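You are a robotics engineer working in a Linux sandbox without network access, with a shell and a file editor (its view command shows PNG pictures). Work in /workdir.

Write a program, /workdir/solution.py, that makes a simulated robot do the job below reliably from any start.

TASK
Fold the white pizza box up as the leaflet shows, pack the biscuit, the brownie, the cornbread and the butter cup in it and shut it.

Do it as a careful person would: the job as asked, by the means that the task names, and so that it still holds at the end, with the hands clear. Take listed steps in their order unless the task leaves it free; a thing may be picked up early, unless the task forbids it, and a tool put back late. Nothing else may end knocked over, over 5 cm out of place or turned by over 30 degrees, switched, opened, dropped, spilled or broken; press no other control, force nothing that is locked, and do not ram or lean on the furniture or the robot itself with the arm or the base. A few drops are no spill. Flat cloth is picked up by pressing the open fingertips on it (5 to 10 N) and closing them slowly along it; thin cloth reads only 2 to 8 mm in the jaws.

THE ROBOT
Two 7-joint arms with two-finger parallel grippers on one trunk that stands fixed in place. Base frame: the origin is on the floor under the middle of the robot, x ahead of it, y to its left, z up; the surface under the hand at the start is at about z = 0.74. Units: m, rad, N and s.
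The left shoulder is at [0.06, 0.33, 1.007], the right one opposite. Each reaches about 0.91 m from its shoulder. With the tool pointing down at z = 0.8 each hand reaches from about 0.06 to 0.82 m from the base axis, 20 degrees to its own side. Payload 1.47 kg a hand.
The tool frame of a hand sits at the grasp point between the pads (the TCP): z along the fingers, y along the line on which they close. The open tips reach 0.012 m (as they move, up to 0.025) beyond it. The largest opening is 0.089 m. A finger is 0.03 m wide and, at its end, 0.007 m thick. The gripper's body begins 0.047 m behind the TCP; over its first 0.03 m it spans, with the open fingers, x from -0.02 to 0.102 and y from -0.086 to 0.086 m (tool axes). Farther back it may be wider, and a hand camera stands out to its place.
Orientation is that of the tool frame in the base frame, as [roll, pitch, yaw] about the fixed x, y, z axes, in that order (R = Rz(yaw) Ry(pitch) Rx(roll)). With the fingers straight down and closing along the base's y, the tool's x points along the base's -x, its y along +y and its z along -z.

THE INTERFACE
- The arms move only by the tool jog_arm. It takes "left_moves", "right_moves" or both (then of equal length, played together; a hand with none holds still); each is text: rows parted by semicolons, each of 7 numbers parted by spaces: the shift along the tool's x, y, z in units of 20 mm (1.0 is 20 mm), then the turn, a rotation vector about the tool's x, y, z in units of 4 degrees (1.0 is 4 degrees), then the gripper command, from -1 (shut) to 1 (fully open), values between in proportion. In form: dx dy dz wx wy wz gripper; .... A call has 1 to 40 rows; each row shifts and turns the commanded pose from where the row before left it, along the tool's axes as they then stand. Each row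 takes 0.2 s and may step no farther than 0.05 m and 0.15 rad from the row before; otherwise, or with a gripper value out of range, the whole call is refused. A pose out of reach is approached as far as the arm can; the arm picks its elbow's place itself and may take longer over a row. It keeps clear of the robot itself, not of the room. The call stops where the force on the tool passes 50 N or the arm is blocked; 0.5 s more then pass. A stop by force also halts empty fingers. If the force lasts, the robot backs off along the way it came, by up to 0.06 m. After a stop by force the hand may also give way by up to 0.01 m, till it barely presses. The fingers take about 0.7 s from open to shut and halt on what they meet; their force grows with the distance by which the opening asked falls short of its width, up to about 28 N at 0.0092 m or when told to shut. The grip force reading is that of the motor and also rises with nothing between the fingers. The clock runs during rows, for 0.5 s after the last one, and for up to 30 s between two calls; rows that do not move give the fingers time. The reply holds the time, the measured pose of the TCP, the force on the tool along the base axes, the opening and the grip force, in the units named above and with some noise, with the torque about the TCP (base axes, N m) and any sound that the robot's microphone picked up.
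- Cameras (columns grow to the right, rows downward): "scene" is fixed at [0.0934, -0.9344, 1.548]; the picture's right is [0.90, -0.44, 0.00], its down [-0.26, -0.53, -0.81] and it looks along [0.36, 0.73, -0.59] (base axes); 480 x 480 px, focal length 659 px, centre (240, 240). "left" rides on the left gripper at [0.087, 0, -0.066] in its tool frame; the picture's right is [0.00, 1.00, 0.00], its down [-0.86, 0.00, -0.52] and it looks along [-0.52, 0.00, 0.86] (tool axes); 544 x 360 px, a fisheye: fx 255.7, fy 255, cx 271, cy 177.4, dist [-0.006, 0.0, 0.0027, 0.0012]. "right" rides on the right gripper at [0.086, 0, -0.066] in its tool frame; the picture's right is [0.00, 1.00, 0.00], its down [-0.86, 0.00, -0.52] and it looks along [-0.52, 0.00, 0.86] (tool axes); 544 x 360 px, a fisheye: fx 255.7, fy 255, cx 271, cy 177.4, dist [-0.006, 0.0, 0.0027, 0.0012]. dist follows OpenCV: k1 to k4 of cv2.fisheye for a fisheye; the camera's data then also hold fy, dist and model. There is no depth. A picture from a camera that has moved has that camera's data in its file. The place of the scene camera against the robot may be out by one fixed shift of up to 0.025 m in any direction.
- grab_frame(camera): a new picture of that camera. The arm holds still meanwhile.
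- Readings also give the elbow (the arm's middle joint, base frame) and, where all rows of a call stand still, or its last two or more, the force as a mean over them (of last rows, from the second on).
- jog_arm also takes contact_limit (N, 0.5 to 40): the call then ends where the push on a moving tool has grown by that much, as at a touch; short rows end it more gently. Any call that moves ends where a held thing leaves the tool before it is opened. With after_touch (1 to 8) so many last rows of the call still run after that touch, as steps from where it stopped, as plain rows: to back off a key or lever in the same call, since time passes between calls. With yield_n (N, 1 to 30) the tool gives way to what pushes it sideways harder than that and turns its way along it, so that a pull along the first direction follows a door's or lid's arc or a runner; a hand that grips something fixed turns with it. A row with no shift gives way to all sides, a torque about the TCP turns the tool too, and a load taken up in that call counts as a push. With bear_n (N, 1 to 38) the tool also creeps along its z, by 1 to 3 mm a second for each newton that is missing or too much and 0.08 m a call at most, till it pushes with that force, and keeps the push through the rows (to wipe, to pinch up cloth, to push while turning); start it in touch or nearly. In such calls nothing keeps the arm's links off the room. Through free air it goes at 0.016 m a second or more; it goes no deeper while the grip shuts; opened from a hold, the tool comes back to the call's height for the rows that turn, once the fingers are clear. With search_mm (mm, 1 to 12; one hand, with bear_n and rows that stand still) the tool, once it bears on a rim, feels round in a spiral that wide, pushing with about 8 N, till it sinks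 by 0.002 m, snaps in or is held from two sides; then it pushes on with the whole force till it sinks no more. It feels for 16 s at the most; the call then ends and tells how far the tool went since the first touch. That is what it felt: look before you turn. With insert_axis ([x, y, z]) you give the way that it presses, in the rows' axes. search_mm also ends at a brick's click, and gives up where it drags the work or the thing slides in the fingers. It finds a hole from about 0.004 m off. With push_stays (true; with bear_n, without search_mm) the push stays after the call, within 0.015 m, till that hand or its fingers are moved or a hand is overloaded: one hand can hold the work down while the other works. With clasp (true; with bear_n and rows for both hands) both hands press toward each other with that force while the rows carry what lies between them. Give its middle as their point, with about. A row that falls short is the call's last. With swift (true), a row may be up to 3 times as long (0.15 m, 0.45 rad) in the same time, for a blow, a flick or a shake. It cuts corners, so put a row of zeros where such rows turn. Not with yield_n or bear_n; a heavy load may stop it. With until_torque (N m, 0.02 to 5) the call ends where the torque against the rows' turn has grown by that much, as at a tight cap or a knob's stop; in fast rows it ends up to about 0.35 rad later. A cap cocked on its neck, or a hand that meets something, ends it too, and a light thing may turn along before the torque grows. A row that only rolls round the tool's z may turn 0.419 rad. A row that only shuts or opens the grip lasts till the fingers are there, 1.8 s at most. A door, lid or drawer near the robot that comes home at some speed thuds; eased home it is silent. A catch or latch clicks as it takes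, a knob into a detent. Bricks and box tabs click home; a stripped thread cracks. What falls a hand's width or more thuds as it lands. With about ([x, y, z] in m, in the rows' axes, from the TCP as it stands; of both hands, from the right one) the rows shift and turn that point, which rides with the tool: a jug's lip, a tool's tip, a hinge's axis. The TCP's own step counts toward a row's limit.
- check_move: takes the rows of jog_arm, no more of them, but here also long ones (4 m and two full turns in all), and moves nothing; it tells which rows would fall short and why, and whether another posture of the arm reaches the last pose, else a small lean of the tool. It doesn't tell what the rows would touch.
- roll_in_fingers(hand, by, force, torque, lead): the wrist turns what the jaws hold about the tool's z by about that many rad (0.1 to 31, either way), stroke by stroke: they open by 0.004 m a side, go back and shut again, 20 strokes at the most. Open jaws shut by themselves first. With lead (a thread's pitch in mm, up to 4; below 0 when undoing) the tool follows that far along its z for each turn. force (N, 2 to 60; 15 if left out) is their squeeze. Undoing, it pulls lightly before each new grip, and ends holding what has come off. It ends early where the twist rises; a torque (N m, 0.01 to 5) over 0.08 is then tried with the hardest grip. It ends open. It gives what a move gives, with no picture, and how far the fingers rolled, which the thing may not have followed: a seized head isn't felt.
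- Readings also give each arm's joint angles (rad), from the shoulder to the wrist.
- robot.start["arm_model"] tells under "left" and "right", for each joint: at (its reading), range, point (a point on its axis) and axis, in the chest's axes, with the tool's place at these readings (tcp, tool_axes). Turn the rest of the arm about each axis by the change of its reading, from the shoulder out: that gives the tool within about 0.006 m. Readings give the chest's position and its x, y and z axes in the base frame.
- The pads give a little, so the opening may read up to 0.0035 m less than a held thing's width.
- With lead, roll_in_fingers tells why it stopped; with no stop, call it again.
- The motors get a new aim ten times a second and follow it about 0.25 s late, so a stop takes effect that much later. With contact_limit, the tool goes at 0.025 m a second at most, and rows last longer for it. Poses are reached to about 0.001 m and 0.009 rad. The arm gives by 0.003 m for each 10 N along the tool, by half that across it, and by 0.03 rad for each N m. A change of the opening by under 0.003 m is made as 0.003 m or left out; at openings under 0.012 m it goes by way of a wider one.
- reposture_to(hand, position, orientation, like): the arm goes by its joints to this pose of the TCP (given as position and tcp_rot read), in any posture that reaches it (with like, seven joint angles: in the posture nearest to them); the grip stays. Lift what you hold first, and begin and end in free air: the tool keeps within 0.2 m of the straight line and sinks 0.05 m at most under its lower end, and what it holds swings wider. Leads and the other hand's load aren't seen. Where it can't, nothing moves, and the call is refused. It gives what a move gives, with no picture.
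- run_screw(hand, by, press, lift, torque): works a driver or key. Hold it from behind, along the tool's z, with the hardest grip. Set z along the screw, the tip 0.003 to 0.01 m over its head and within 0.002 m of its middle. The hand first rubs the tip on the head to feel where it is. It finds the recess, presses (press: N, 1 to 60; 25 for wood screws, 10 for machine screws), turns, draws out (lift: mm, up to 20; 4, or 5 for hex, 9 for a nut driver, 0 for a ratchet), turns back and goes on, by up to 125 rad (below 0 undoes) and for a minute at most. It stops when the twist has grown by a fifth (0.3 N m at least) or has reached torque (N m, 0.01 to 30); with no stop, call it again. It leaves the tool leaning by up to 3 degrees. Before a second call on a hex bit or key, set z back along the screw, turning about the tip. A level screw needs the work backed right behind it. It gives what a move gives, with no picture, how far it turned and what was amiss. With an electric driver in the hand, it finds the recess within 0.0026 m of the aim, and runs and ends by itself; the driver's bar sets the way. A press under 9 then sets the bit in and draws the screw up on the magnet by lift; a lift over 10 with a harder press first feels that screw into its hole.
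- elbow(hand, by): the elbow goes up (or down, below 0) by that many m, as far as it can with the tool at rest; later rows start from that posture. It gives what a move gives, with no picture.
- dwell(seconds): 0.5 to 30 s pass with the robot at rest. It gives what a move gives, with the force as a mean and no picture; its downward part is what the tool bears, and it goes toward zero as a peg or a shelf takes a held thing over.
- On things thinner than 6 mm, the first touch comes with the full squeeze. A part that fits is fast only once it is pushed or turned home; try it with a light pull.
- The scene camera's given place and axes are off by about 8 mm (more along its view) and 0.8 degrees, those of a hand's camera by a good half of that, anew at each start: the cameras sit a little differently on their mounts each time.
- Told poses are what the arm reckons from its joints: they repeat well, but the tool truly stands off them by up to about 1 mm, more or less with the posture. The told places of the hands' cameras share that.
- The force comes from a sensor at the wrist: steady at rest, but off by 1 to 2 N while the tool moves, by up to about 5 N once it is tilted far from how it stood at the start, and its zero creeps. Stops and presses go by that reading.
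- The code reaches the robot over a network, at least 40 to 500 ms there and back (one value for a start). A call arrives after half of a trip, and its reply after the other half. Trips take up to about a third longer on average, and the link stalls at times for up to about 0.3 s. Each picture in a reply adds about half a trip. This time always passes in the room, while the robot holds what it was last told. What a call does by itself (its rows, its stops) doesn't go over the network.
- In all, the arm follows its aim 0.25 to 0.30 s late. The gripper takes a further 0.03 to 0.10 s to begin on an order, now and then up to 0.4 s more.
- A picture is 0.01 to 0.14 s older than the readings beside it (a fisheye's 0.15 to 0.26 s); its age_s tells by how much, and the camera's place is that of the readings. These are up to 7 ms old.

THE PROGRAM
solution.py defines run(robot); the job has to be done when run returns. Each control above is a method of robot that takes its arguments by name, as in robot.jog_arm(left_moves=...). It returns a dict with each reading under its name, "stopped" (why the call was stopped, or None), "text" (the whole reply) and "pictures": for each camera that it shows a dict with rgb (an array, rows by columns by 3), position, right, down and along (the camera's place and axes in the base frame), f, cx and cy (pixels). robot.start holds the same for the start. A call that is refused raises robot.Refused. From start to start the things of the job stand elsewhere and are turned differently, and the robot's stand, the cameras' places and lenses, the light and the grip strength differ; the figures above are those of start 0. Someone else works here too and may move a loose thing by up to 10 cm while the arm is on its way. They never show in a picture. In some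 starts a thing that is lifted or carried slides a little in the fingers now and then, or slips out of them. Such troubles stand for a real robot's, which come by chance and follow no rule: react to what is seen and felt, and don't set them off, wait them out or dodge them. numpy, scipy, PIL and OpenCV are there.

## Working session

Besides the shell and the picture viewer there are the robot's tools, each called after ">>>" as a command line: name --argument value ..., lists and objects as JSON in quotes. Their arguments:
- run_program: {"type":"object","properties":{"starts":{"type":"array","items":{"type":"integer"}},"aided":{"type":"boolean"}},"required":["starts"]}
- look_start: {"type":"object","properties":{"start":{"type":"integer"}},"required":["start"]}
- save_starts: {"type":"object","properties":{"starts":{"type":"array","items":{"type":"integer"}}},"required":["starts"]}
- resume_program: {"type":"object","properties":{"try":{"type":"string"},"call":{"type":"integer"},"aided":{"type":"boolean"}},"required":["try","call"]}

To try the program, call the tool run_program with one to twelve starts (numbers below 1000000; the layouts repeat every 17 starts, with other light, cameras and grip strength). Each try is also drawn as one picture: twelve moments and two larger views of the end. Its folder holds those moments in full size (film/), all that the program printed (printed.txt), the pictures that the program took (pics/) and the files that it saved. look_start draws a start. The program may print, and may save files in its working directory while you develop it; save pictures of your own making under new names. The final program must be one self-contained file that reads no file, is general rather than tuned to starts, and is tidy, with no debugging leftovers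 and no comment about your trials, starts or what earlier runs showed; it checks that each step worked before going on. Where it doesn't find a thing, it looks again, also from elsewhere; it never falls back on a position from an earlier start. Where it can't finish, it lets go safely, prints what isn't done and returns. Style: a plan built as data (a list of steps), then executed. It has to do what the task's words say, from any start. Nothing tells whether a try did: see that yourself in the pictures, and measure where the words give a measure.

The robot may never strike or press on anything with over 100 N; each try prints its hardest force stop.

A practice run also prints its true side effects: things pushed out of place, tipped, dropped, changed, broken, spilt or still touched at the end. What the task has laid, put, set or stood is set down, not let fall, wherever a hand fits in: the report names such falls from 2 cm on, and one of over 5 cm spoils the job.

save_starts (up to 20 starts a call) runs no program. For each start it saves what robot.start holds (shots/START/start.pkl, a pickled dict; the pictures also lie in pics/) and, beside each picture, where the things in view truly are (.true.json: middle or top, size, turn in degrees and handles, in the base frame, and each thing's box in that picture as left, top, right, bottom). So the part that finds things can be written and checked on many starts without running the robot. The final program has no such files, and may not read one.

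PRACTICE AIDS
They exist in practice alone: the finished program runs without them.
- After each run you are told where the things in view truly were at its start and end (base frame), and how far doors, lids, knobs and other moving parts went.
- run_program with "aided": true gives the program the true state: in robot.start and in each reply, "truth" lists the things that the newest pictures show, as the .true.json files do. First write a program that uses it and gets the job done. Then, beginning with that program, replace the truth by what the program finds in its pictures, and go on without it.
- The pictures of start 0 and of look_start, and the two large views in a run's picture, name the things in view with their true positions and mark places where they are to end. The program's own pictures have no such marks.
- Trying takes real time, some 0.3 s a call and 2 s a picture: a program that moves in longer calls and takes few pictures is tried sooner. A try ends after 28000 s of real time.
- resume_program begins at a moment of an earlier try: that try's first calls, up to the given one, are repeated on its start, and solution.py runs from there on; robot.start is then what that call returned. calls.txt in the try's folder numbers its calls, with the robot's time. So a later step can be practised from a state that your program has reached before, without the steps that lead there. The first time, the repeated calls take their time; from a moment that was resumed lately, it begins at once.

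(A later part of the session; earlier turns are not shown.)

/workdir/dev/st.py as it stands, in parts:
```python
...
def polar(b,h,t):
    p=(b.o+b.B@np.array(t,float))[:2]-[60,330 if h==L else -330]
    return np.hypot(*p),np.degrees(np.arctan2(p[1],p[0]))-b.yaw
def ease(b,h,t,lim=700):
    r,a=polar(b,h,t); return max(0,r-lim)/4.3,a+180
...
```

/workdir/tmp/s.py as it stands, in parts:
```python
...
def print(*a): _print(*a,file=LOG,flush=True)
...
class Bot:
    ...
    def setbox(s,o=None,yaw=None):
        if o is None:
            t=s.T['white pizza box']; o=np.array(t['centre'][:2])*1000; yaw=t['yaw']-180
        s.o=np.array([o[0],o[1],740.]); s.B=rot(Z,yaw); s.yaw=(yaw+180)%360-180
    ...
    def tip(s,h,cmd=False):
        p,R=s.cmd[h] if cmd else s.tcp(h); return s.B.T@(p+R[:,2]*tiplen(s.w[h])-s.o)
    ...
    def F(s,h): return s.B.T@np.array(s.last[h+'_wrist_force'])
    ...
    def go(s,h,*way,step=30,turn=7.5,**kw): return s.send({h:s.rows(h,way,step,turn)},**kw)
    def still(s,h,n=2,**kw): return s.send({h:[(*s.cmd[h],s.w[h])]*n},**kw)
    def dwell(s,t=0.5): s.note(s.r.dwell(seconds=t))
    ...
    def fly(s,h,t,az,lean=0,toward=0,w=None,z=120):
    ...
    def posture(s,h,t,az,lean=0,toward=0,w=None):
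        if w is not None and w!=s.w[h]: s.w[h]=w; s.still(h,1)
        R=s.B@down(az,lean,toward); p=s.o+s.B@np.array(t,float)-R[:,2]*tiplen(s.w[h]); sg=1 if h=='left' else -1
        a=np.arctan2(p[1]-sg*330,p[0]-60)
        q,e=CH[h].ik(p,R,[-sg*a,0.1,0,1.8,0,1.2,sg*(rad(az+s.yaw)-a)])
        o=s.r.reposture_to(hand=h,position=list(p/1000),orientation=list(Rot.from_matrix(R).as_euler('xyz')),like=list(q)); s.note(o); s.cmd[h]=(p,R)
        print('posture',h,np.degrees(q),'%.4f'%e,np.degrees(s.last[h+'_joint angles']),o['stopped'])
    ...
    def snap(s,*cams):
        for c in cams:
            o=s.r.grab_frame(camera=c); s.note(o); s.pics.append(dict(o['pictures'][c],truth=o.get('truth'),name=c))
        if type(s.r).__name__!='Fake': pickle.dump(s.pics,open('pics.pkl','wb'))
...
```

```bash
cd /workdir && cat dev/fake.py dev/vis.py dev/show.py tmp/v1.py lg.sh mk.sh; ls shots/0 shots/0/pics; cat shots/0/pics/*right.true.json | head -c 3500
```

```text
"""kinematic stand-in: reports reach problems and arm-arm clearance"""
import sys,os,pickle,numpy as np,traceback
from scipy.spatial.transform import Rotation as Rot
os.chdir('/workdir/tmp')
G={}; exec(open('../dev/lib1.py').read(),G); CH=G['CH']; tiplen=G['tiplen']
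LAY=pickle.load(open('../dev/layouts.pkl','rb'))
def boxes(w):
    t=tiplen(w); z=lambda h:24.5-h
    return np.array([[-15,15,-12-w/2,12+w/2,t-45,t],[-15,15,-49-.42*w,49+.42*w,t-80,t-52],[-33,33,-52,52,z(175),z(71)],[70,102,-20,20,z(110),z(73)],[33,85,-8,8,z(150),z(110)],[-62,-30,-20,20,z(150),z(105)]])
def pts(B):
    g=np.array([[i,j,k] for i in (0,.25,.5,.75,1) for j in (0,.25,.5,.75,1) for k in (0,.33,.66,1)])
    return np.vstack([b[::2]+g*(b[1::2]-b[::2]) for b in B])
def shape(h,q,w):
    p,R,P,A=CH[h].fk(q); f=p-R[:,2]*175; k=p-R[:,2]*247
    seg=lambda a,b,n:a+np.linspace(0,1,n)[:,None]*(b-a)
    return p,R,boxes(w),np.vstack([seg(f,k,4),seg(k,P[5],4),seg(P[5],P[3],14),seg(P[3],P[1],8)])
def sdf(s,X):
    p,R,B,C=s; x=(X-p)@R
    d=np.linalg.norm(np.maximum(np.maximum(B[:,None,::2]-x,x-B[:,None,1::2]),0),axis=2).min(0)
    return np.minimum(d,np.linalg.norm(X[:,None]-C,axis=2).min(1)-48)
NM=['fing','link','body','cam','mount','bbox']
def part(s,x):
    p,R,B,C=s; y=(x-p)@R; d=np.r_[np.linalg.norm(np.maximum(np.maximum(B[:,::2]-y,y-B[:,1::2]),0),axis=1),np.linalg.norm(x-C,axis=1)-48]; i=d.argmin()
    return NM[i] if i<6 else 'arm%d'%(i-6)
def clear(a,b):
    best=(999,None)
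    for x,y in((a,b),(b,a)):
        X=np.vstack([x[0]+pts(x[2])@x[1].T,x[3]]); d=sdf(y,X); d[-len(x[3]):]-=48; i=d.argmin()
        if d[i]<best[0]: best=(d[i],X[i])
    return best[0],'L.%s/R.%s'%(part(a,best[1]),part(b,best[1]))
WHO={}
class Fake:
    class Refused(Exception): pass
    def __init__(s,n):
        s.start=pickle.load(open(f'../shots/{n}/start.pkl','rb')); T=dict(LAY[n])
        for k in G['SH']: T['white pizza box '+k]={'name':'white pizza box '+k,'now':0,'centre':None}
        del T['white pizza box lid']; s.n=n; s.truth=list(T.values()); s.start['truth']=s.truth; s.t=0
        s.q={h:np.array(s.start[h+'_joint angles']) for h in CH}; s.w={h:88.8 for h in CH}; s.rep={}
        s.pose={h:(np.array(s.start[h+'_position'])*1000,Rot.from_euler('xyz',s.start[h+'_tcp_rot']).as_matrix()) for h in CH}
    def out(s,stop=None):
        o={'time':s.t,'stopped':stop,'text':'','truth':s.truth,'pictures':s.start['pictures']}
        for h,(p,R) in s.pose.items(): o.update({h+'_position':p/1000,h+'_tcp_rot':Rot.from_matrix(R).as_euler('xyz'),h+'_joint angles':s.q[h],h+'_gripper_width':s.w[h]/1000,h+'_wrist_force':[5,5,0],h+'_moment':[0,0,0],h+'_grasp_force':0})
        return o
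    def put(s,h,p,R,like=None):
        q=np.array(s.q[h] if like is None else like); q[2]=0; s.pose[h]=(p,R); s.q[h],e=CH[h].ik(p,R,q); return e
    def look(s,hs,e):
        tag='>'.join('%s:%d'%(f.name,f.lineno) for f in traceback.extract_stack() if f.filename=='sol' and f.name not in('send','go','fly','still'))
        r=s.rep.setdefault(tag,[999,0,0,0]); c=clear(*[shape(h,s.q[h],s.w[h]) for h in CH])
        if c[0]<r[0]: r[0]=c[0]; WHO[tag,s.n]=c[1]
        r[1]=max(r[1],e*300)
        for h in hs*int("posture" not in tag):
            P=CH[h].fk(s.q[h])[2]; r[2]=max(r[2],np.linalg.norm(P[5]-P[1])); r[3]=max(r[3],abs(np.degrees(s.q[h][6])))
            if (s.q[h]<CH[h].rng[:,0]).any() or (s.q[h]>CH[h].rng[:,1]).any(): r[1]=99
    def jog_arm(s,left_moves=None,right_moves=None,contact_limit=None,**kw):
        M={h:[np.array(r.split(),float) for r in m.split(';')] for h,m in(('left',left_moves),('right',right_moves)) if m}; s.t+=1
        for i in range(len(list(M.values())[0])):
            e=0; s.t+=.2
            for h in M:
                r=M[h][i]; p,R=s.pose[h]; s.w[h]=(r[6]+1)*44.4; p=p+R@r[:3]*20; R=R@Rot.from_rotvec(np.radians(r[3:6]*4)).as_matrix(); e=max(e,s.put(h,p,R))
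                if contact_limit:
                    s.t+=max(0,np.linalg.norm(r[:3])*20/25-.2)
                    if p[2]+R[2,2]*tiplen(s.w[h])-15*abs(R[2,0])-(6.3+s.w[h]/2)*abs(R[2,1])<740: return s.out('touch')
            s.look(list(M),e)
        return s.out()
    def reposture_to(s,hand,position,orientation,like=None):
        s.t+=5; s.look([hand],s.put(hand,np.array(position)*1000,Rot.from_euler('xyz',orientation).as_matrix(),like)); return s.out()
    def dwell(s,seconds): s.t+=seconds; return s.out()
    def grab_frame(s,camera): return s.out()
if __name__=='__main__':
    src=open('../solution.py').read().replace("raise RuntimeError('slipped')",'pass'); tot={}
    for n in eval(sys.argv[1]):
        S={}; exec(compile(src,'sol','exec'),S); f=Fake(n)
        try: S['run'](f)
        except Exception: print(n,traceback.format_exc()[-400:])
        for k,r in f.rep.items(): tot.setdefault(k,[]).append((n,*r))
    print('time %.0f'%f.t)
    for k,v in tot.items():
        v=np.array(v); i=[v[:,1].argmin(),v[:,2].argmax(),v[:,3].argmax(),v[:,4].argmax()]; bad=[v[i[0],1]<15,v[i[1],2]>1,v[i[2],3]>632,v[i[3],4]>130]
        if any(bad): print(k,WHO[k,int(v[i[0],0])] if bad[0] else '',*['%s %.0f(#%d)'%(t,v[j,c+1],v[j,0]) for c,(t,j,x) in enumerate(zip(('clear','ikerr','wrist','q7'),i,bad)) if x])
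import numpy as np, cv2
def project(cam,P):
    P=np.asarray(P,float); d=P-np.asarray(cam['position'])
    x=d@np.asarray(cam['right']); y=d@np.asarray(cam['down']); z=d@np.asarray(cam['along'])
    if cam.get('model')=='fisheye':
        r=np.hypot(x,y)+1e-12; th=np.arctan2(r,z); k=cam['dist']; t2=th*th
        s=th*(1+t2*(k[0]+t2*(k[1]+t2*(k[2]+t2*k[3]))))/r
        return np.stack([cam['cx']+cam['f']*x*s,cam['cy']+cam['fy']*y*s],-1)
    return np.stack([cam['cx']+cam['f']*x/z,cam['cy']+cam['f']*y/z],-1)
def ortho(cam,o,eu,ev,ur,vr,res):
    u=np.arange(ur[0],ur[1],res); v=np.arange(vr[0],vr[1],res)
    P=np.asarray(o)+u[None,:,None]*np.asarray(eu)+v[:,None,None]*np.asarray(ev)
    q=project(cam,P).astype(np.float32)
    return cv2.remap(cam['rgb'],q[...,0],q[...,1],cv2.INTER_CUBIC)
def grid(im,ur,vr,res,step=0.01):
    im=np.ascontiguousarray(im); ov=im.copy()
    for k in range(int(np.ceil(ur[0]/step)),int(ur[1]/step)+1):
        x=int(round((k*step-ur[0])/res)); cv2.line(ov,(x,0),(x,im.shape[0]),(255,0,0) if k%5 else (0,0,255),1)
        if k%2==0: cv2.putText(im,str(int(round(k*step*1000))),(x-10,12),0,0.38,(0,0,255),1);cv2.putText(ov,str(int(round(k*step*1000))),(x-10,12),0,0.38,(0,0,255),1)
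    for k in range(int(np.ceil(vr[0]/step)),int(vr[1]/step)+1):
        y=int(round((k*step-vr[0])/res)); cv2.line(ov,(0,y),(im.shape[1],y),(255,0,0) if k%5 else (0,0,255),1)
        if k%2==0: cv2.putText(im,str(int(round(k*step*1000))),(0,y+4),0,0.38,(0,0,255),1);cv2.putText(ov,str(int(round(k*step*1000))),(0,y+4),0,0.38,(0,0,255),1)
    return cv2.addWeighted(im,0.75,ov,0.25,0)
import sys,glob,cv2,numpy as np,os
run=sorted(glob.glob('/workdir/runs/*'))[-1] if len(sys.argv)<2 or sys.argv[1]=='-' else glob.glob('/workdir/runs/%s_*'%sys.argv[1])[0]
fs=[f for f in sorted(glob.glob(run+'/pics/*.png')) if not os.path.basename(f).startswith('000')]
if len(sys.argv)>2: fs=eval('fs[%s]'%sys.argv[2]) if ':' in sys.argv[2] else [fs[int(i)] for i in sys.argv[2].split(',')]
cols=int(sys.argv[3]) if len(sys.argv)>3 else 3
sc=float(sys.argv[4]) if len(sys.argv)>4 else 1
ims=[]
for f in fs:
    i=cv2.imread(f)
    if 'scene' in f: i=cv2.resize(i[120:420,30:483],(544,360),interpolation=cv2.INTER_CUBIC)
    else: i=cv2.rotate(i,cv2.ROTATE_180)
    i=cv2.resize(i,None,fx=sc,fy=sc,interpolation=cv2.INTER_CUBIC)
    cv2.putText(i,os.path.basename(f)[:-4],(4,14),0,0.5,(0,0,255),1); ims.append(i)
while len(ims)%cols: ims.append(ims[0]*0)
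cv2.imwrite('/workdir/tmp/a.png',np.vstack([np.hstack(ims[k:k+cols]) for k in range(0,len(ims),cols)])); print(run,len(fs))
exec(open('/workdir/src/a_head.py').read())
import pickle,time
class View:
    def __init__(s,p):
        s.p=p; s.mount=np.zeros(6); s.axes=Rotation.from_matrix(np.column_stack([p[k] for k in('right','down','along')])).as_matrix(); s.pos=np.array(p['position'])*1000
        s.rgb=p['rgb'].astype(np.float32); s.light=np.log(cv2.GaussianBlur(s.rgb.mean(2),(0,0),.7)+12)
    def project(s,P,m=None):
        m=s.mount if m is None else m; p=s.p
        x,y,z=np.moveaxis(((P-s.pos)@s.axes-m[:3])@Rotation.from_rotvec(np.radians(m[3:])).as_matrix(),-1,0)
        r=np.hypot(x,y)+1e-9; a=np.arctan2(r,z); k=a*np.polyval([*p['dist'][::-1],1],a*a)/r
        return np.stack([p['cx']+p['f']*x*k,p['cy']+p['fy']*y*k],-1)
def sample(im,q,order=1): return map_coordinates(im,[q[...,1],q[...,0]],order=order,cval=np.nan)
HALF=[(0,197),(31,197),(33,200.4),(68,200.4),(70,197),(88,197),(88,152),(130,152),(139,140),(139,-140),(130,-150),(88,-150),(105,-160),(117,-175),(127,-193),(127,-303),(88,-318),(87,-328),(81,-328),(70,-365),(0,-365)]
C=np.array([(u,v,2.7) for u,v in HALF]+[(-u,v,2.7) for u,v in HALF[-2:0:-1]])
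def outline(sp):
    P=[];T=[]
    for a,b in zip(C,np.roll(C,-1,0)):
        n=int(np.linalg.norm(b-a)/sp+.3)
        if abs(a[1]+150)<1 and b[1]>-161 and b[1]<-149 or abs(b[1]+150)<1 and -161<a[1]<-149: continue
        for i in range(n): P.append(a+(b-a)*(i+.5)/n);T.append(unit(b-a))
    return np.array(P),np.cross(Z,T),np.array(T)
def score(v,P,N,places,d):
    c=sample(v.light,v.project(placed(P-d*N,places)),0)-sample(v.light,v.project(placed(P+d*N,places)),0)
    return np.nan_to_num(np.tanh(c/.15)).mean(-1)
def edges(v,P,N,T,place,reach):
    q=v.project(placed(P,place)); t=unit(v.project(placed(P+T,place))-q); n=t[:,::-1]*[1,-1]; n*=np.sign(((v.project(placed(P+N,place))-q)*n).sum(1))[:,None]
    o=np.arange(-reach,reach+.01,.25); pr=np.exp(sample(v.light,q[:,None]+n[:,None]*o[:,None])); g=np.nan_to_num((pr[:,:-6]-pr[:,6:])/pr.mean(1,keepdims=True)); o=o[3:-3]
    i=g.argmax(1); w=np.maximum(g-.6*g.max(1,keepdims=True),0)*(abs(o-o[i][:,None])<2); ok=(g.max(1)>.05)&(i>0)&(i<len(o)-1)
    return ok,q+n*((w*o).sum(1)/(w.sum(1)+1e-9))[:,None],n
if __name__=='__main__':
  L=pickle.load(open('/workdir/dev/layouts.pkl','rb')); acc=[]; R=[]
  for n in range(17):
    s=pickle.load(open(f'/workdir/shots/{n}/start.pkl','rb')); b=L[n]['white pizza box']; tr=np.array([b['centre'][0]*1000,b['centre'][1]*1000,wrap(b['yaw']-180)])
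    v=View(s['pictures']['right']); t0=time.time(); P,N,T=outline(30)
    G=grid((550,-130,0),(220,300,60),(14,14,3)); sc=score(v,P,N,G,12); pl=G[sc.argmax()]; s0=sc.max()
    P,N,T=outline(12);G=grid(pl,(20,20,5),(3,3,.7)); sc=score(v,P,N,G,4); pl=G[sc.argmax()]; t1=time.time()-t0
    P,N,T=outline(4); x=np.zeros(7)
    for reach in (6,3,3):
        ok,q,nn=edges(v,P,N,T,pl,reach)
        f=lambda x:((v.project(placed(P,pl),x[:6])-q)*nn).sum(1)[ok]+x[6]
        x=least_squares(f,x,loss='cauchy',f_scale=.4).x; v.mount=x[:6]
    print(n,np.round(pl-tr,1),'%.2f %.2f t%.1f'%(s0,sc.max(),t1),np.round(x,2),ok.sum(),'%.2f'%np.median(abs(f(x))))
    U,V=np.meshgrid(np.arange(-150,150,.4),np.arange(-380,215,.4),indexing='ij'); qq=v.project(placed(np.stack([U.ravel(),V.ravel(),U.ravel()*0+2.7],1),pl)).reshape(*U.shape,2)
    im=sample(v.rgb.mean(2),qq); im=im/np.nanmedian(im); acc.append(im)
  im=np.nanmedian(acc,0).astype(np.float32); im=im+1.2*(im-cv2.GaussianBlur(im,(0,0),4)); im=cv2.cvtColor(np.clip((im-.4)*300,0,255).astype(np.uint8),cv2.COLOR_GRAY2BGR)
  for c in C: cv2.circle(im,(int(round((c[1]+380)/.4)),int(round((c[0]+150)/.4))),2,(0,0,255),-1)
  cv2.imwrite('/workdir/tmp/a.png',im)
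cd /workdir; for d in $(ls -d runs/*|tail -${1:-1}); do echo == $d $(grep -c . $d/calls.txt); cat $d/log.txt; done
cd /workdir; cat dev/lib1.py dev/st.py dev/e6.py > solution.py
shots/0:
pics
start.pkl

shots/0/pics:
000_left.json
000_left.png
000_left.true.json
000_right.json
000_right.png
000_right.true.json
000_scene.json
000_scene.png
000_scene.true.json
{"time_s": 0.0, "things": [{"name": "white pizza box", "centre": [0.528, -0.017, 0.741], "size": [0.183, 0.193, 0.003], "yaw": 177.0, "tilt": 0, "foot_top_z": [0.74, 0.743], "box": [268, 86, 399, 197]}, {"name": "biscuit", "centre": [0.417, 0.245, 0.752], "size": [0.054, 0.053, 0.024], "yaw": -11.0, "tilt": 0, "foot_top_z": [0.74, 0.764], "box": [457, 83, 488, 120]}, {"name": "white pizza box inside", "top": [0.528, -0.019, 0.743], "size": [0.156, 0.156], "yaw": 177.0}, {"name": "brownie", "centre": [0.585, 0.233, 0.751], "size": [0.058, 0.042, 0.022], "yaw": 6.0, "tilt": 0, "foot_top_z": [0.74, 0.762], "box": [432, 165, 458, 196]}, {"name": "cornbread", "centre": [0.771, 0.185, 0.752], "size": [0.052, 0.052, 0.024], "yaw": 85.0, "tilt": 0, "foot_top_z": [0.74, 0.764], "box": [390, 236, 414, 261]}, {"name": "butter cup", "centre": [0.681, 0.189, 0.75], "size": [0.048, 0.048, 0.021], "yaw": 15.0, "tilt": 0, "foot_top_z": [0.74, 0.761], "box": [404, 208, 426, 231]}, {"name": "white pizza box right back ear", "centre": [0.407, -0.132, 0.741], "handles": [[0.41, -0.153, 0.741]], "moves": "turns", "axis": [-1.0, 0.05, 0.0], "pivot": [0.408, -0.105, 0.741], "now": 0.0, "shut_open": [90.0, 0.0], "box": [240, 55, 280, 86]}, {"name": "white pizza box back wall", "centre": [0.522, -0.138, 0.741], "moves": "turns", "axis": [-1.0, 0.05, 0.0], "pivot": [0.523, -0.114, 0.741], "now": -0.0, "shut_open": [90.0, 0.0], "box": [240, 85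, 275, 192]}, {"name": "white pizza box right side", "centre": [0.413, -0.012, 0.741], "moves": "turns", "axis": [0.05, 1.0, 0.0], "pivot": [0.437, -0.013, 0.741], "now": 0.0, "shut_open": [90.0, 0.0], "box": [277, 55, 404, 102]}, {"name": "white pizza box right lid wing", "centre": [0.411, -0.252, 0.741], "handles": [[0.397, -0.262, 0.741]], "moves": "turns", "axis": [0.05, 1.0, 0.0], "pivot": [0.43, -0.249, 0.741], "now": 0.0, "shut_open": [90.0, 0.0], "box": [133, 57, 239, 97]}, {"name": "white pizza box lid", "centre": [0.517, -0.253, 0.741], "moves": "turns", "axis": [-1.0, 0.05, 0.0], "pivot": [0.521, -0.162, 0.741], "now": 0.0, "shut_open": [90.0, 0.0], "box": [126, 81, 243, 188]}, {"name": "white pizza box left back ear", "centre": [0.638, -0.143, 0.741], "handles": [[0.627, -0.163, 0.741]], "moves": "turns", "axis": [-1.0, 0.05, 0.0], "pivot": [0.64, -0.116, 0.741], "now": 0.0, "shut_open": [90.0, 0.0], "box": [240, 192, 271, 212]}, {"name": "white pizza box left side", "centre": [0.644, -0.023, 0.741], "moves": "turns", "axis": [-0.05, -1.0, 0.0], "pivot": [0.619, -0.022, 0.741], "now": 0.0, "shut_open": [90.0, 0.0], "box": [270, 191, 370, 217]}, {"name": "white pizza box right front ear", "centre": [0.419, 0.11, 0.741], "handles": [[0.424, 0.133, 0.741]], "moves": "turns", "axis": [1.0, -0.05, 0.0], "pivot": [0.416, 0.081, 0.741], "now": -0.0, "shut_open": [90.0, 0.0], "box": [392, 73, 431, 106]}, {"name": "white pizza box left lid wing", "centre": [0.622, -0.262, 0.741], "handles": [[0.635, -0.273, 0.741]], "moves": "turns", "axis": [-0.05, -1.0, 0.0], "pivot": [0.604, -0.258, 0.741], "now": 0.0, "shut_open": [90.0, 0.0], "box": [150, 183, 237, 204]}, {"name": "white pizza box front wall", "centre": [0.534, 0.103, 0.741], "moves": "turns", "axis": [1.0, -0.05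, 0.0], "pivot": [0.533, 0.079, 0.741], "now": -0.0, "shut_open": [90.0, 0.0], "box": [368, 99, 424, 198]}]}
```

View /workdir/start0/pics/000_scene.png

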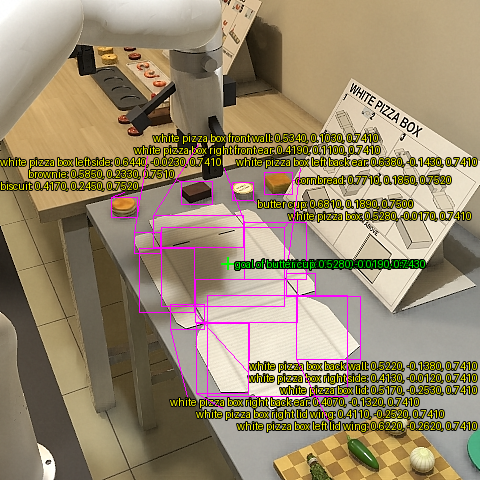

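```bash
cd /workdir && ls runs | head -50 | tr '\n' ' '; ls runs/002_start0/pics | head -30; python3 - <<'E'
import pickle
L=pickle.load(open('dev/layouts.pkl','rb'))
print([k for k in L[0]])
for k in L[0]:
    if 'pizza box' not in k: print(L[0][k])
E
```

```text
002_start0 003_start0 004_start0 005_start0 006_start0 007_start0 008_start0 009_start0 010_start0 011_start0 012_start0 013_start0 014_start0 015_start0 016_start0 017_start0 018_start0 019_start0 020_start1 020_start12 020_start4 021_start0 022_start1 022_start12 022_start4 023_start0 024_start0 025_start0 026_start0 027_start0 028_start0 029_start0 030_start0 031_start0 032_start0 033_start0 034_start0 035_start0 036_start0 037_start0 038_start0 039_start0 040_start0 041_start0 042_start0 043_start0 044_start0 000_left.json
000_left.png
000_right.json
000_right.png
000_scene.json
000_scene.png
002_right.json
002_right.png
004_right.json
004_right.png
007_right.json
007_right.png
009_right.json
009_right.png
012_right.json
012_right.png
014_right.json
014_right.png
016_right.json
016_right.png
018_left.json
018_left.png
['white pizza box', 'biscuit', 'white pizza box inside', 'brownie', 'cornbread', 'butter cup', 'white pizza box right back ear', 'white pizza box back wall', 'white pizza box right side', 'white pizza box right lid wing', 'white pizza box lid', 'white pizza box left back ear', 'white pizza box left side', 'white pizza box right front ear', 'white pizza box left lid wing', 'white pizza box front wall']
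{'name': 'biscuit', 'centre': [0.417, 0.245, 0.752], 'size': [0.054, 0.053, 0.024], 'yaw': -11.0, 'tilt': 0, 'foot_top_z': [0.74, 0.764], 'box': [235, 104, 268, 138]}
{'name': 'brownie', 'centre': [0.585, 0.233, 0.751], 'size': [0.058, 0.042, 0.022], 'yaw': 6.0, 'tilt': 0, 'foot_top_z': [0.74, 0.762], 'box': [236, 188, 262, 219]}
{'name': 'cornbread', 'centre': [0.771, 0.185, 0.752], 'size': [0.052, 0.052, 0.024], 'yaw': 85.0, 'tilt': 0, 'foot_top_z': [0.74, 0.764], 'box': [222, 253, 245, 275]}
{'name': 'butter cup', 'centre': [0.681, 0.189, 0.75], 'size': [0.048, 0.048, 0.021], 'yaw': 15.0, 'tilt': 0, 'foot_top_z': [0.74, 0.761], 'box': [220, 228, 243, 249]}
```

```bash
cd /workdir && python3 dev/show.py 002 0:8 3 1
```

```text
/workdir/runs/002_start0 8
```

View /workdir/tmp/a.png

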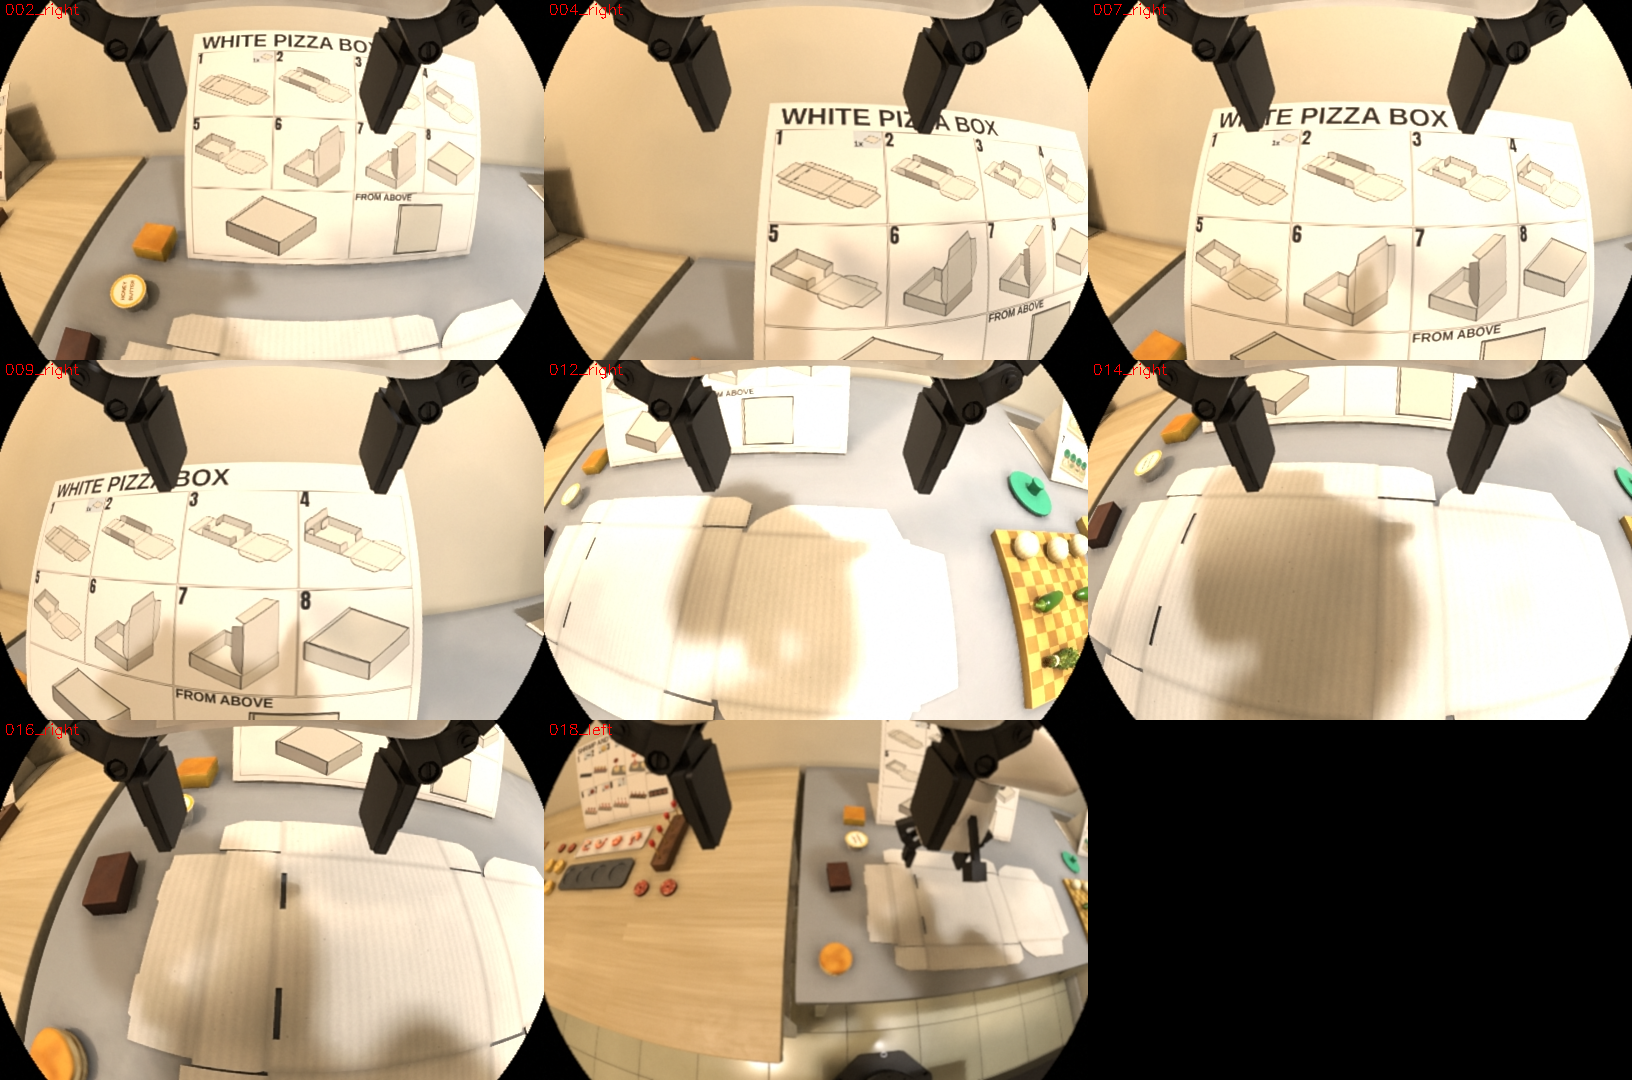

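```bash
cd /workdir && cat > dev/e6.py <<'E'
def main(b):
    b.setbox((0,0),0); b.posture(R,[400,-300,200],0); b.posture(L,[450,250,150],0)
    T=dict(b.T)
    for name in ('biscuit','brownie','butter cup','cornbread'):
        t=T[name]; c=np.array(t['centre'])*1000; W=t['size'][1]*1000; az=(t['yaw']+45)%90-45 if name!='brownie' else (t['yaw']+90)%180-90
        if polar(b,L,[c[0],c[1],0])[0]>790: continue
        ln,tw=ease(b,L,[c[0],c[1],0])
        b.fly(L,[c[0],c[1],60],az,ln,tw,w=80,z=60); b.snap('left'); b.go(L,[c[0],c[1],4+ln*.3],step=10); b.snap('left')
        p=b.tip(L,True)
        for d in (3,2,1,0,-1,-2,-3,-4,-5):
            b.go(L,(p,None,W+7)); b.go(L,(p,None,W+d)); b.still(L,2)
            print(name,W,d,'w %.2f f %.2f'%(b.last['left_gripper_width']*1000,b.last['left_grasp_force']),b.F(L))
            if b.last['left_grasp_force']>4: break
        b.go(L,p+60*Z,step=10); b.dwell(1); b.snap('left'); print('up w %.2f f %.2f'%(b.last['left_gripper_width']*1000,b.last['left_grasp_force']),b.last['left_wrist_force'],b.T.get(name))
        b.go(L,p+[-80,0,60],p+60*Z,p+.5*Z,step=15); print('dn w %.2f f %.2f'%(b.last['left_gripper_width']*1000,b.last['left_grasp_force']))
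        b.go(L,(p,None,W+14)); b.go(L,p+60*Z); b.dwell(1); b.snap('left'); print(b.last['left_wrist_force'],b.T.get(name))
E
sh mk.sh
```

```text
(no output)
```

>>> run_program --starts '[0,3]' --aided true

```text
start 0: the program ran to its end; ended at 181 s after 138 calls; force stops 0; side effects: none; picture: runs/045_start0/film.png
truly, at the start (base frame, m): white pizza box middle [0.528, -0.017, 0.741], turned 177.0 degrees; biscuit middle [0.417, 0.245, 0.752], turned -11.0 degrees; white pizza box inside top [0.528, -0.019, 0.743], turned 177.0 degrees; brownie middle [0.585, 0.233, 0.751], turned 6.0 degrees; cornbread middle [0.771, 0.185, 0.752], turned 85.0 degrees; butter cup middle [0.681, 0.189, 0.75], turned 15.0 degrees; white pizza box right back ear middle [0.407, -0.132, 0.741], turned to 0.0 degrees (shut 90.0, open 0.0); white pizza box back wall middle [0.522, -0.138, 0.741], turned to -0.0 degrees (shut 90.0, open 0.0); white pizza box right side middle [0.413, -0.012, 0.741], turned to 0.0 degrees (shut 90.0, open 0.0); white pizza box right lid wing middle [0.411, -0.252, 0.741], turned to 0.0 degrees (shut 90.0, open 0.0); white pizza box lid middle [0.517, -0.253, 0.741], turned to 0.0 degrees (shut 90.0, open 0.0); white pizza box left back ear middle [0.638, -0.143, 0.741], turned to 0.0 degrees (shut 90.0, open 0.0); white pizza box left side middle [0.644, -0.023, 0.741], turned to 0.0 degrees (shut 90.0, open 0.0); white pizza box right front ear middle [0.419, 0.11, 0.741], turned to -0.0 degrees (shut 90.0, open 0.0); white pizza box left lid wing middle [0.622, -0.262, 0.741], turned to 0.0 degrees (shut 90.0, open 0.0); white pizza box front wall middle [0.534, 0.103, 0.741], turned to -0.0 degrees (shut 90.0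, open 0.0)
truly, at the end (base frame, m): white pizza box middle [0.528, -0.017, 0.741], turned 177.0 degrees; biscuit middle [0.417, 0.245, 0.752], turned -11.0 degrees; white pizza box inside top [0.528, -0.019, 0.743], turned 177.0 degrees; brownie middle [0.658, 0.265, 0.751], turned 3.0 degrees; cornbread middle [0.77, 0.185, 0.752], turned 85.0 degrees; butter cup middle [0.681, 0.189, 0.75], turned 14.0 degrees; white pizza box left front ear middle [0.649, 0.099, 0.741], turned to -0.0 degrees (shut 90.0, open 0.0); white pizza box right lid wing middle [0.411, -0.252, 0.741], turned to 0.0 degrees (shut 90.0, open 0.0); white pizza box lid middle [0.517, -0.253, 0.741], turned to 0.0 degrees (shut 90.0, open 0.0); white pizza box lid flap middle [0.511, -0.364, 0.741], turned to 0.0 degrees (shut 90.0, open 0.0); white pizza box inner wall middle [0.536, 0.158, 0.741], turned to 0.0 degrees (shut 90.0, open 0.0); white pizza box wall top middle [0.535, 0.131, 0.741], turned to -0.0 degrees (shut 90.0, open 0.0); white pizza box left side middle [0.644, -0.023, 0.741], turned to 0.0 degrees (shut 90.0, open 0.0); white pizza box front wall middle [0.534, 0.103, 0.741], turned to -0.0 degrees (shut 90.0, open 0.0); white pizza box right back ear middle [0.407, -0.132, 0.741], turned to 0.0 degrees (shut 90.0, open 0.0); leaflet middle [0.846, -0.084, 0.873], turned -93.0 degrees
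truly, parts that move: white pizza box right back ear turns from 90 (shut) to 0 (open) degrees: 0 at the start, 0 to 0 on the way, 0 at the end; white pizza box back wall turns from 90 (shut) to 0 (open) degrees: -0 at the start, -0 to -0 on the way, -0 at the end; white pizza box right side turns from 90 (shut) to 0 (open) degrees: 0 at the start, 0 to 0 on the way, 0 at the end; white pizza box right lid wing turns from 90 (shut) to 0 (open) degrees: 0 at the start, 0 to 0 on the way, 0 at the end; white pizza box lid turns from 90 (shut) to 0 (open) degrees: 0 at the start, 0 to 0 on the way, 0 at the end; white pizza box left back ear turns from 90 (shut) to 0 (open) degrees: 0 at the start, 0 to 0 on the way, 0 at the end; white pizza box left side turns from 90 (shut) to 0 (open) degrees: 0 at the start, 0 to 0 on the way, 0 at the end; white pizza box right front ear turns from 90 (shut) to 0 (open) degrees: -0 at the start, -0 to -0 on the way, -0 at the end

start 3: the program ran to its end; ended at 169 s after 142 calls; force stops 0; side effects: pie biscuit broken; picture: runs/045_start3/film.png
truly, at the start (base frame, m): white pizza box middle [0.481, 0.019, 0.741], turned -173.0 degrees; biscuit middle [0.331, 0.182, 0.752], turned -37.0 degrees; white pizza box inside top [0.481, 0.018, 0.743], turned -173.0 degrees; brownie middle [0.483, 0.279, 0.751], turned 165.0 degrees; cornbread middle [0.682, 0.19, 0.752], turned 49.0 degrees; butter cup middle [0.404, 0.271, 0.75], turned -17.0 degrees; white pizza box right back ear middle [0.382, -0.115, 0.741], turned to 0.0 degrees (shut 90.0, open 0.0); white pizza box right side middle [0.366, 0.004, 0.741], turned to 0.0 degrees (shut 90.0, open 0.0); white pizza box back wall middle [0.496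, -0.1, 0.741], turned to -0.0 degrees (shut 90.0, open 0.0); white pizza box inner wall middle [0.458, 0.193, 0.741], turned to 0.0 degrees (shut 90.0, open 0.0); white pizza box right lid wing middle [0.407, -0.232, 0.741], turned to 0.0 degrees (shut 90.0, open 0.0); white pizza box right front ear middle [0.35, 0.126, 0.741], turned to -0.0 degrees (shut 90.0, open 0.0); white pizza box wall top middle [0.461, 0.166, 0.741], turned to -0.0 degrees (shut 90.0, open 0.0); white pizza box lid middle [0.511, -0.215, 0.741], turned to 0.0 degrees (shut 90.0, open 0.0); sausage slice middle [0.516, 0.595, 0.745], turned 60.0 degrees; white pizza box front wall middle [0.465, 0.139, 0.741], turned to -0.0 degrees (shut 90.0, open 0.0)
truly, at the end (base frame, m): white pizza box middle [0.48, 0.019, 0.741], turned -172.0 degrees; biscuit middle [5.5, -4.05, -59.988], turned -37.0 degrees; white pizza box inside top [0.481, 0.017, 0.743], turned -172.0 degrees; brownie middle [0.484, 0.279, 0.751], turned 165.0 degrees; cornbread middle [0.681, 0.19, 0.752], turned 49.0 degrees; butter cup middle [0.404, 0.271, 0.75], turned -17.0 degrees; white pizza box left front ear middle [0.579, 0.155, 0.742], turned to 0.0 degrees (shut 90.0, open 0.0); white pizza box left side middle [0.595, 0.034, 0.741], turned to -0.0 degrees (shut 90.0, open 0.0); white pizza box right lid wing middle [0.407, -0.233, 0.741], turned to 0.0 degrees (shut 90.0, open 0.0); white pizza box wall top middle [0.461, 0.166, 0.741], turned to 0.0 degrees (shut 90.0, open 0.0); white pizza box front wall middle [0.464, 0.138, 0.741], turned to -0.0 degrees (shut 90.0, open 0.0); white pizza box inner wall middle [0.457, 0.192, 0.741], turned to 0.0 degrees (shut 90.0, open 0.0); white pizza box lid flap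 middle [0.526, -0.325, 0.741], turned to 0.0 degrees (shut 90.0, open 0.0); white pizza box lid middle [0.512, -0.215, 0.741], turned to 0.0 degrees (shut 90.0, open 0.0); white pizza box right back ear middle [0.382, -0.116, 0.742], turned to 0.0 degrees (shut 90.0, open 0.0); thyme bunch middle [0.387, -0.521, 0.763], turned -142.0 degrees
truly, parts that move: white pizza box right back ear turns from 90 (shut) to 0 (open) degrees: 0 at the start, 0 to 0 on the way, 0 at the end; white pizza box right side turns from 90 (shut) to 0 (open) degrees: 0 at the start, 0 to 0 on the way, -0 at the end; white pizza box back wall turns from 90 (shut) to 0 (open) degrees: -0 at the start, -0 to -0 on the way, -0 at the end; white pizza box inner wall turns from 90 (shut) to 0 (open) degrees: 0 at the start, 0 to 0 on the way, 0 at the end; white pizza box right lid wing turns from 90 (shut) to 0 (open) degrees: 0 at the start, 0 to 0 on the way, 0 at the end; white pizza box right front ear turns from 90 (shut) to 0 (open) degrees: -0 at the start, -0 to -0 on the way, -0 at the end; white pizza box wall top turns from 90 (shut) to 0 (open) degrees: -0 at the start, -0 to -0 on the way, 0 at the end; white pizza box lid turns from 90 (shut) to 0 (open) degrees: 0 at the start, 0 to 0 on the way, 0 at the end
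```

```bash
cd /workdir && sh lg.sh 2
```

```text
== runs/045_start0 138
posture right [  5.  -24.2   0.  143.    0.   61.2   5. ] 0.0000 [  4.7 -24.1   0.3 142.8   0.   61.6   4.9] None
posture left [ 11.6  -8.7   0.  137.8   0.   50.9  11.6] 0.0000 [ 12.4  -8.5  -0.8 137.7  -0.2  51.   11.9] None
biscuit 53.0 3 w 56.00 f 0.00 [-0.2 -0.3  0.1]
biscuit 53.0 2 w 54.90 f 0.00 [ 0.  -0.2  0.1]
biscuit 53.0 1 w 54.00 f 0.00 [-0.1 -0.2  0.2]
biscuit 53.0 0 w 52.90 f 0.10 [-0.2 -0.2  0.2]
biscuit 53.0 -1 w 52.90 f 1.80 [-0.2 -0.2 -0.2]
biscuit 53.0 -2 w 52.40 f 2.90 [-0.2 -0.1  0.1]
biscuit 53.0 -3 w 52.40 f 4.90 [-0.2 -0.2  0.1]
up w 52.40 f 5.00 [-0.2, -0.1, -0.2] {'name': 'biscuit', 'centre': [0.417, 0.245, 0.813], 'size': [0.054, 0.053, 0.024], 'yaw': -11.0, 'tilt': 0, 'foot_top_z': [0.801, 0.825]}
dn w 52.40 f 5.10
[-0.3, -0.1, 0.0] {'name': 'biscuit', 'centre': [0.417, 0.245, 0.752], 'size': [0.054, 0.053, 0.024], 'yaw': -11.0, 'tilt': 0, 'foot_top_z': [0.74, 0.764]}
brownie 42.0 3 w 45.10 f 0.10 [-0.1  0.1  0.1]
brownie 42.0 2 w 44.50 f 0.10 [-0.2  0.  -0.1]
brownie 42.0 1 w 43.10 f 0.10 [-0.2  0.  -0.2]
brownie 42.0 0 w 42.30 f 0.00 [-0.1  0.  -0.1]
brownie 42.0 -1 w 41.20 f 0.10 [-0.2 -0.1 -0.2]
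brownie 42.0 -2 w 40.30 f 0.10 [-0.1  0.  -0.3]
brownie 42.0 -3 w 39.20 f 0.10 [-0.1  0.  -0.2]
brownie 42.0 -4 w 38.40 f 0.00 [ 0.   0.  -0.2]
brownie 42.0 -5 w 37.20 f 0.00 [-0.1 -0.1  0. ]
up w 37.20 f 0.10 [-0.3, 0.0, -0.1] {'name': 'brownie', 'centre': [0.658, 0.263, 0.751], 'size': [0.058, 0.042, 0.022], 'yaw': 1.0, 'tilt': 0, 'foot_top_z': [0.74, 0.762]}
dn w 37.20 f 0.10
[-0.1, 0.2, 0.0] {'name': 'brownie', 'centre': [0.658, 0.263, 0.751], 'size': [0.058, 0.042, 0.022], 'yaw': 1.0, 'tilt': 0, 'foot_top_z': [0.74, 0.762]}
butter cup 48.0 3 w 51.20 f 0.10 [0.  0.2 0. ]
butter cup 48.0 2 w 50.40 f 0.10 [0.1 0.2 0.3]
butter cup 48.0 1 w 49.30 f 0.00 [0.1 0.1 0.1]
butter cup 48.0 0 w 48.40 f 0.20 [ 0.   0.1 -0.1]
butter cup 48.0 -1 w 47.60 f 1.10 [ 0.   0.  -0.3]
butter cup 48.0 -2 w 47.60 f 26.80 [ 0.  -0.1 -0.3]
up w 47.60 f 27.50 [0.0, 0.1, -0.4] {'name': 'butter cup', 'centre': [0.681, 0.189, 0.812], 'size': [0.048, 0.048, 0.021], 'yaw': 15.0, 'tilt': 0, 'foot_top_z': [0.801, 0.822]}
dn w 47.60 f 27.20
[-0.2, 0.0, -0.2] {'name': 'butter cup', 'centre': [0.681, 0.189, 0.75], 'size': [0.048, 0.048, 0.021], 'yaw': 14.0, 'tilt': 0, 'foot_top_z': [0.74, 0.761]}
cornbread 52.0 3 w 55.20 f 0.10 [ 0.  -0.4 -0.3]
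cornbread 52.0 2 w 54.00 f 0.00 [ 0.1 -0.3 -0.2]
cornbread 52.0 1 w 53.20 f 0.00 [ 0.1 -0.4 -0.2]
cornbread 52.0 0 w 52.10 f 0.10 [ 0.  -0.5 -0.2]
cornbread 52.0 -1 w 51.50 f 1.20 [ 0.1 -0.4 -0.7]
   !! ['stopped in row 1 (left hand): the held thing left the tool; the commanded pose is now the measured one']
cornbread 52.0 -2 w 51.20 f 2.60 [-0.3 -0.4  1.5]
cornbread 52.0 -3 w 50.70 f 4.60 [ 0.  -0.3 -0.2]
up w 50.70 f 4.10 [0.1, -0.2, -0.5] {'name': 'cornbread', 'centre': [0.771, 0.186, 0.813], 'size': [0.052, 0.052, 0.024], 'yaw': 85.0, 'tilt': 0, 'foot_top_z': [0.801, 0.825]}
dn w 50.70 f 3.50
[0.1, -0.4, -0.2] {'name': 'cornbread', 'centre': [0.77, 0.185, 0.752], 'size': [0.052, 0.052, 0.024], 'yaw': 85.0, 'tilt': 0, 'foot_top_z': [0.74, 0.764]}
== runs/045_start3 142
posture right [  5.  -24.2   0.  143.    0.   61.2   5. ] 0.0000 [  4.2 -24.1   0.6 143.    0.6  61.1   4.6] None
posture left [ 11.6  -8.7   0.  137.8   0.   50.9  11.6] 0.0000 [  9.3  -8.6   2.2 137.6   0.6  51.1  11. ] None
biscuit 53.0 3 w 56.00 f 0.00 [-0.1  0.1 -0.2]
biscuit 53.0 2 w 54.90 f 0.10 [-0.1 -0.1  0.1]
biscuit 53.0 1 w 53.90 f 0.00 [-0.1  0.1 -0.1]
biscuit 53.0 0 w 52.80 f 0.00 [-0.2  0.  -0.1]
biscuit 53.0 -1 w 52.80 f 1.50 [ 0.1  0.  -0.5]
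   !! ['heard: crash']
   !! ['stopped in row 1 (left hand): the held thing left the tool; the commanded pose is now the measured one']
biscuit 53.0 -2 w 51.10 f 0.00 [ 0.1  0.2 -0.1]
biscuit 53.0 -3 w 50.00 f 0.00 [ 0.   0.1 -0.1]
biscuit 53.0 -4 w 49.30 f 0.10 [ 0.   0.1 -0.2]
biscuit 53.0 -5 w 47.90 f 0.00 [ 0.   0.2 -0.2]
up w 47.90 f 0.00 [0.2, 0.1, -0.1] {'name': 'biscuit', 'centre': [5.5, -4.05, -59.988], 'size': [0.054, 0.053, 0.024], 'yaw': -37.0, 'tilt': 0, 'foot_top_z': [-60.0, -59.976]}
dn w 47.90 f 0.10
[0.1, 0.0, -0.2] {'name': 'biscuit', 'centre': [5.5, -4.05, -59.988], 'size': [0.054, 0.053, 0.024], 'yaw': -37.0, 'tilt': 0, 'foot_top_z': [-60.0, -59.976]}
brownie 42.0 3 w 45.10 f 0.20 [ 0.1 -0.2 -0.2]
brownie 42.0 2 w 44.10 f 0.20 [ 0.  -0.1 -0.2]
brownie 42.0 1 w 43.00 f 0.00 [ 0.   0.  -0.3]
brownie 42.0 0 w 42.00 f 0.00 [ 0.  -0.1 -0.3]
brownie 42.0 -1 w 41.60 f 1.00 [ 0.4 -0.1 -0.2]
   !! ['stopped in row 1 (left hand): the held thing left the tool; the commanded pose is now the measured one']
brownie 42.0 -2 w 40.90 f 0.70 [ 0.1  0.  -0.5]
brownie 42.0 -3 w 39.20 f 1.00 [ 0.1  0.1 -0.2]
brownie 42.0 -4 w 38.80 f 2.00 [-0.1  0.1  0. ]
brownie 42.0 -5 w 38.10 f 2.60 [ 0.   0.  -0.3]
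up w 38.10 f 2.70 [0.2, 0.0, -0.9] {'name': 'brownie', 'centre': [0.483, 0.279, 0.812], 'size': [0.058, 0.042, 0.022], 'yaw': 165.0, 'tilt': 0, 'foot_top_z': [0.801, 0.823]}
dn w 38.10 f 2.50
[-0.1, 0.1, -0.3] {'name': 'brownie', 'centre': [0.484, 0.279, 0.751], 'size': [0.058, 0.042, 0.022], 'yaw': 165.0, 'tilt': 0, 'foot_top_z': [0.74, 0.762]}
butter cup 48.0 3 w 50.80 f 0.00 [ 0.   0.1 -0.3]
butter cup 48.0 2 w 49.70 f 0.10 [-0.2  0.  -0.4]
butter cup 48.0 1 w 48.60 f 0.00 [ 0.   0.1 -0.3]
butter cup 48.0 0 w 47.60 f 0.10 [-0.1  0.1 -0.2]
butter cup 48.0 -1 w 47.60 f 1.90 [-0.1  0.  -0.6]
butter cup 48.0 -2 w 47.60 f 27.10 [-0.1  0.  -0.3]
up w 47.60 f 26.30 [-0.1, 0.2, -0.4] {'name': 'butter cup', 'centre': [0.404, 0.271, 0.812], 'size': [0.048, 0.048, 0.021], 'yaw': -17.0, 'tilt': 0, 'foot_top_z': [0.801, 0.822]}
dn w 47.60 f 26.70
[0.0, -0.1, -0.3] {'name': 'butter cup', 'centre': [0.404, 0.271, 0.75], 'size': [0.048, 0.048, 0.021], 'yaw': -17.0, 'tilt': 0, 'foot_top_z': [0.74, 0.761]}
cornbread 52.0 3 w 55.30 f 0.10 [ 0.   0.1 -0.4]
cornbread 52.0 2 w 53.90 f 0.00 [-0.1  0.1 -0.3]
cornbread 52.0 1 w 53.20 f 0.20 [-0.2  0.1 -0.3]
cornbread 52.0 0 w 52.20 f 0.10 [-0.2  0.1 -0.1]
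cornbread 52.0 -1 w 51.40 f 1.20 [-0.2 -0.1 -0.6]
cornbread 52.0 -2 w 51.10 f 4.10 [-0.2  0.1 -0.7]
up w 51.10 f 3.70 [-0.2, 0.1, -0.6] {'name': 'cornbread', 'centre': [0.681, 0.189, 0.813], 'size': [0.052, 0.052, 0.024], 'yaw': 49.0, 'tilt': 0, 'foot_top_z': [0.801, 0.825]}
dn w 51.10 f 2.80
[-0.2, -0.1, -0.2] {'name': 'cornbread', 'centre': [0.681, 0.19, 0.752], 'size': [0.052, 0.052, 0.024], 'yaw': 49.0, 'tilt': 0, 'foot_top_z': [0.74, 0.764]}
```

```bash
cd /workdir && sed -n 1,32p runs/045_start3/calls.txt | cut -c1-220; cat runs/045_start3/printed.txt; ls runs/045_start3; sed -i "s#glob.glob('/workdir/runs/%s_\*'%sys.argv\[1\])\[0\]#sorted(glob.glob('/workdir/runs/%s'%(sys.argv[1] if '_' in sys.argv[1] else sys.argv[1]+'_*')))[0]#" dev/show.py; python3 dev/show.py 045_start3 0,1,2,4,5,8,9,12,13 3 1
```

```text
1 3.6 s reposture_to
2 7.3 s reposture_to
3 9.1 s jog_arm
4 9.2 s grab_frame
5 11.1 s jog_arm
6 11.2 s grab_frame
7 12.7 s jog_arm
8 13.5 s jog_arm
9 14.5 s jog_arm
10 15.8 s jog_arm
11 16.6 s jog_arm
12 17.6 s jog_arm
13 19.0 s jog_arm
14 19.8 s jog_arm
15 20.9 s jog_arm
16 21.7 s jog_arm
17 22.5 s jog_arm
18 23.6 s jog_arm
19 24.9 s jog_arm
20 26.3 s jog_arm
21 27.3 s jog_arm
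22 28.7 s jog_arm
23 29.6 s jog_arm
24 30.0 s jog_arm
25 31.1 s jog_arm
26 32.4 s jog_arm
27 33.8 s jog_arm
28 34.8 s jog_arm
29 36.2 s jog_arm
30 37.0 s jog_arm
31 38.1 s jog_arm
32 38.9 s jog_arm
calls.txt
film
film.png
log.txt
pics
pics.pkl
printed.txt
solution.py
/workdir/runs/045_start3 9
```

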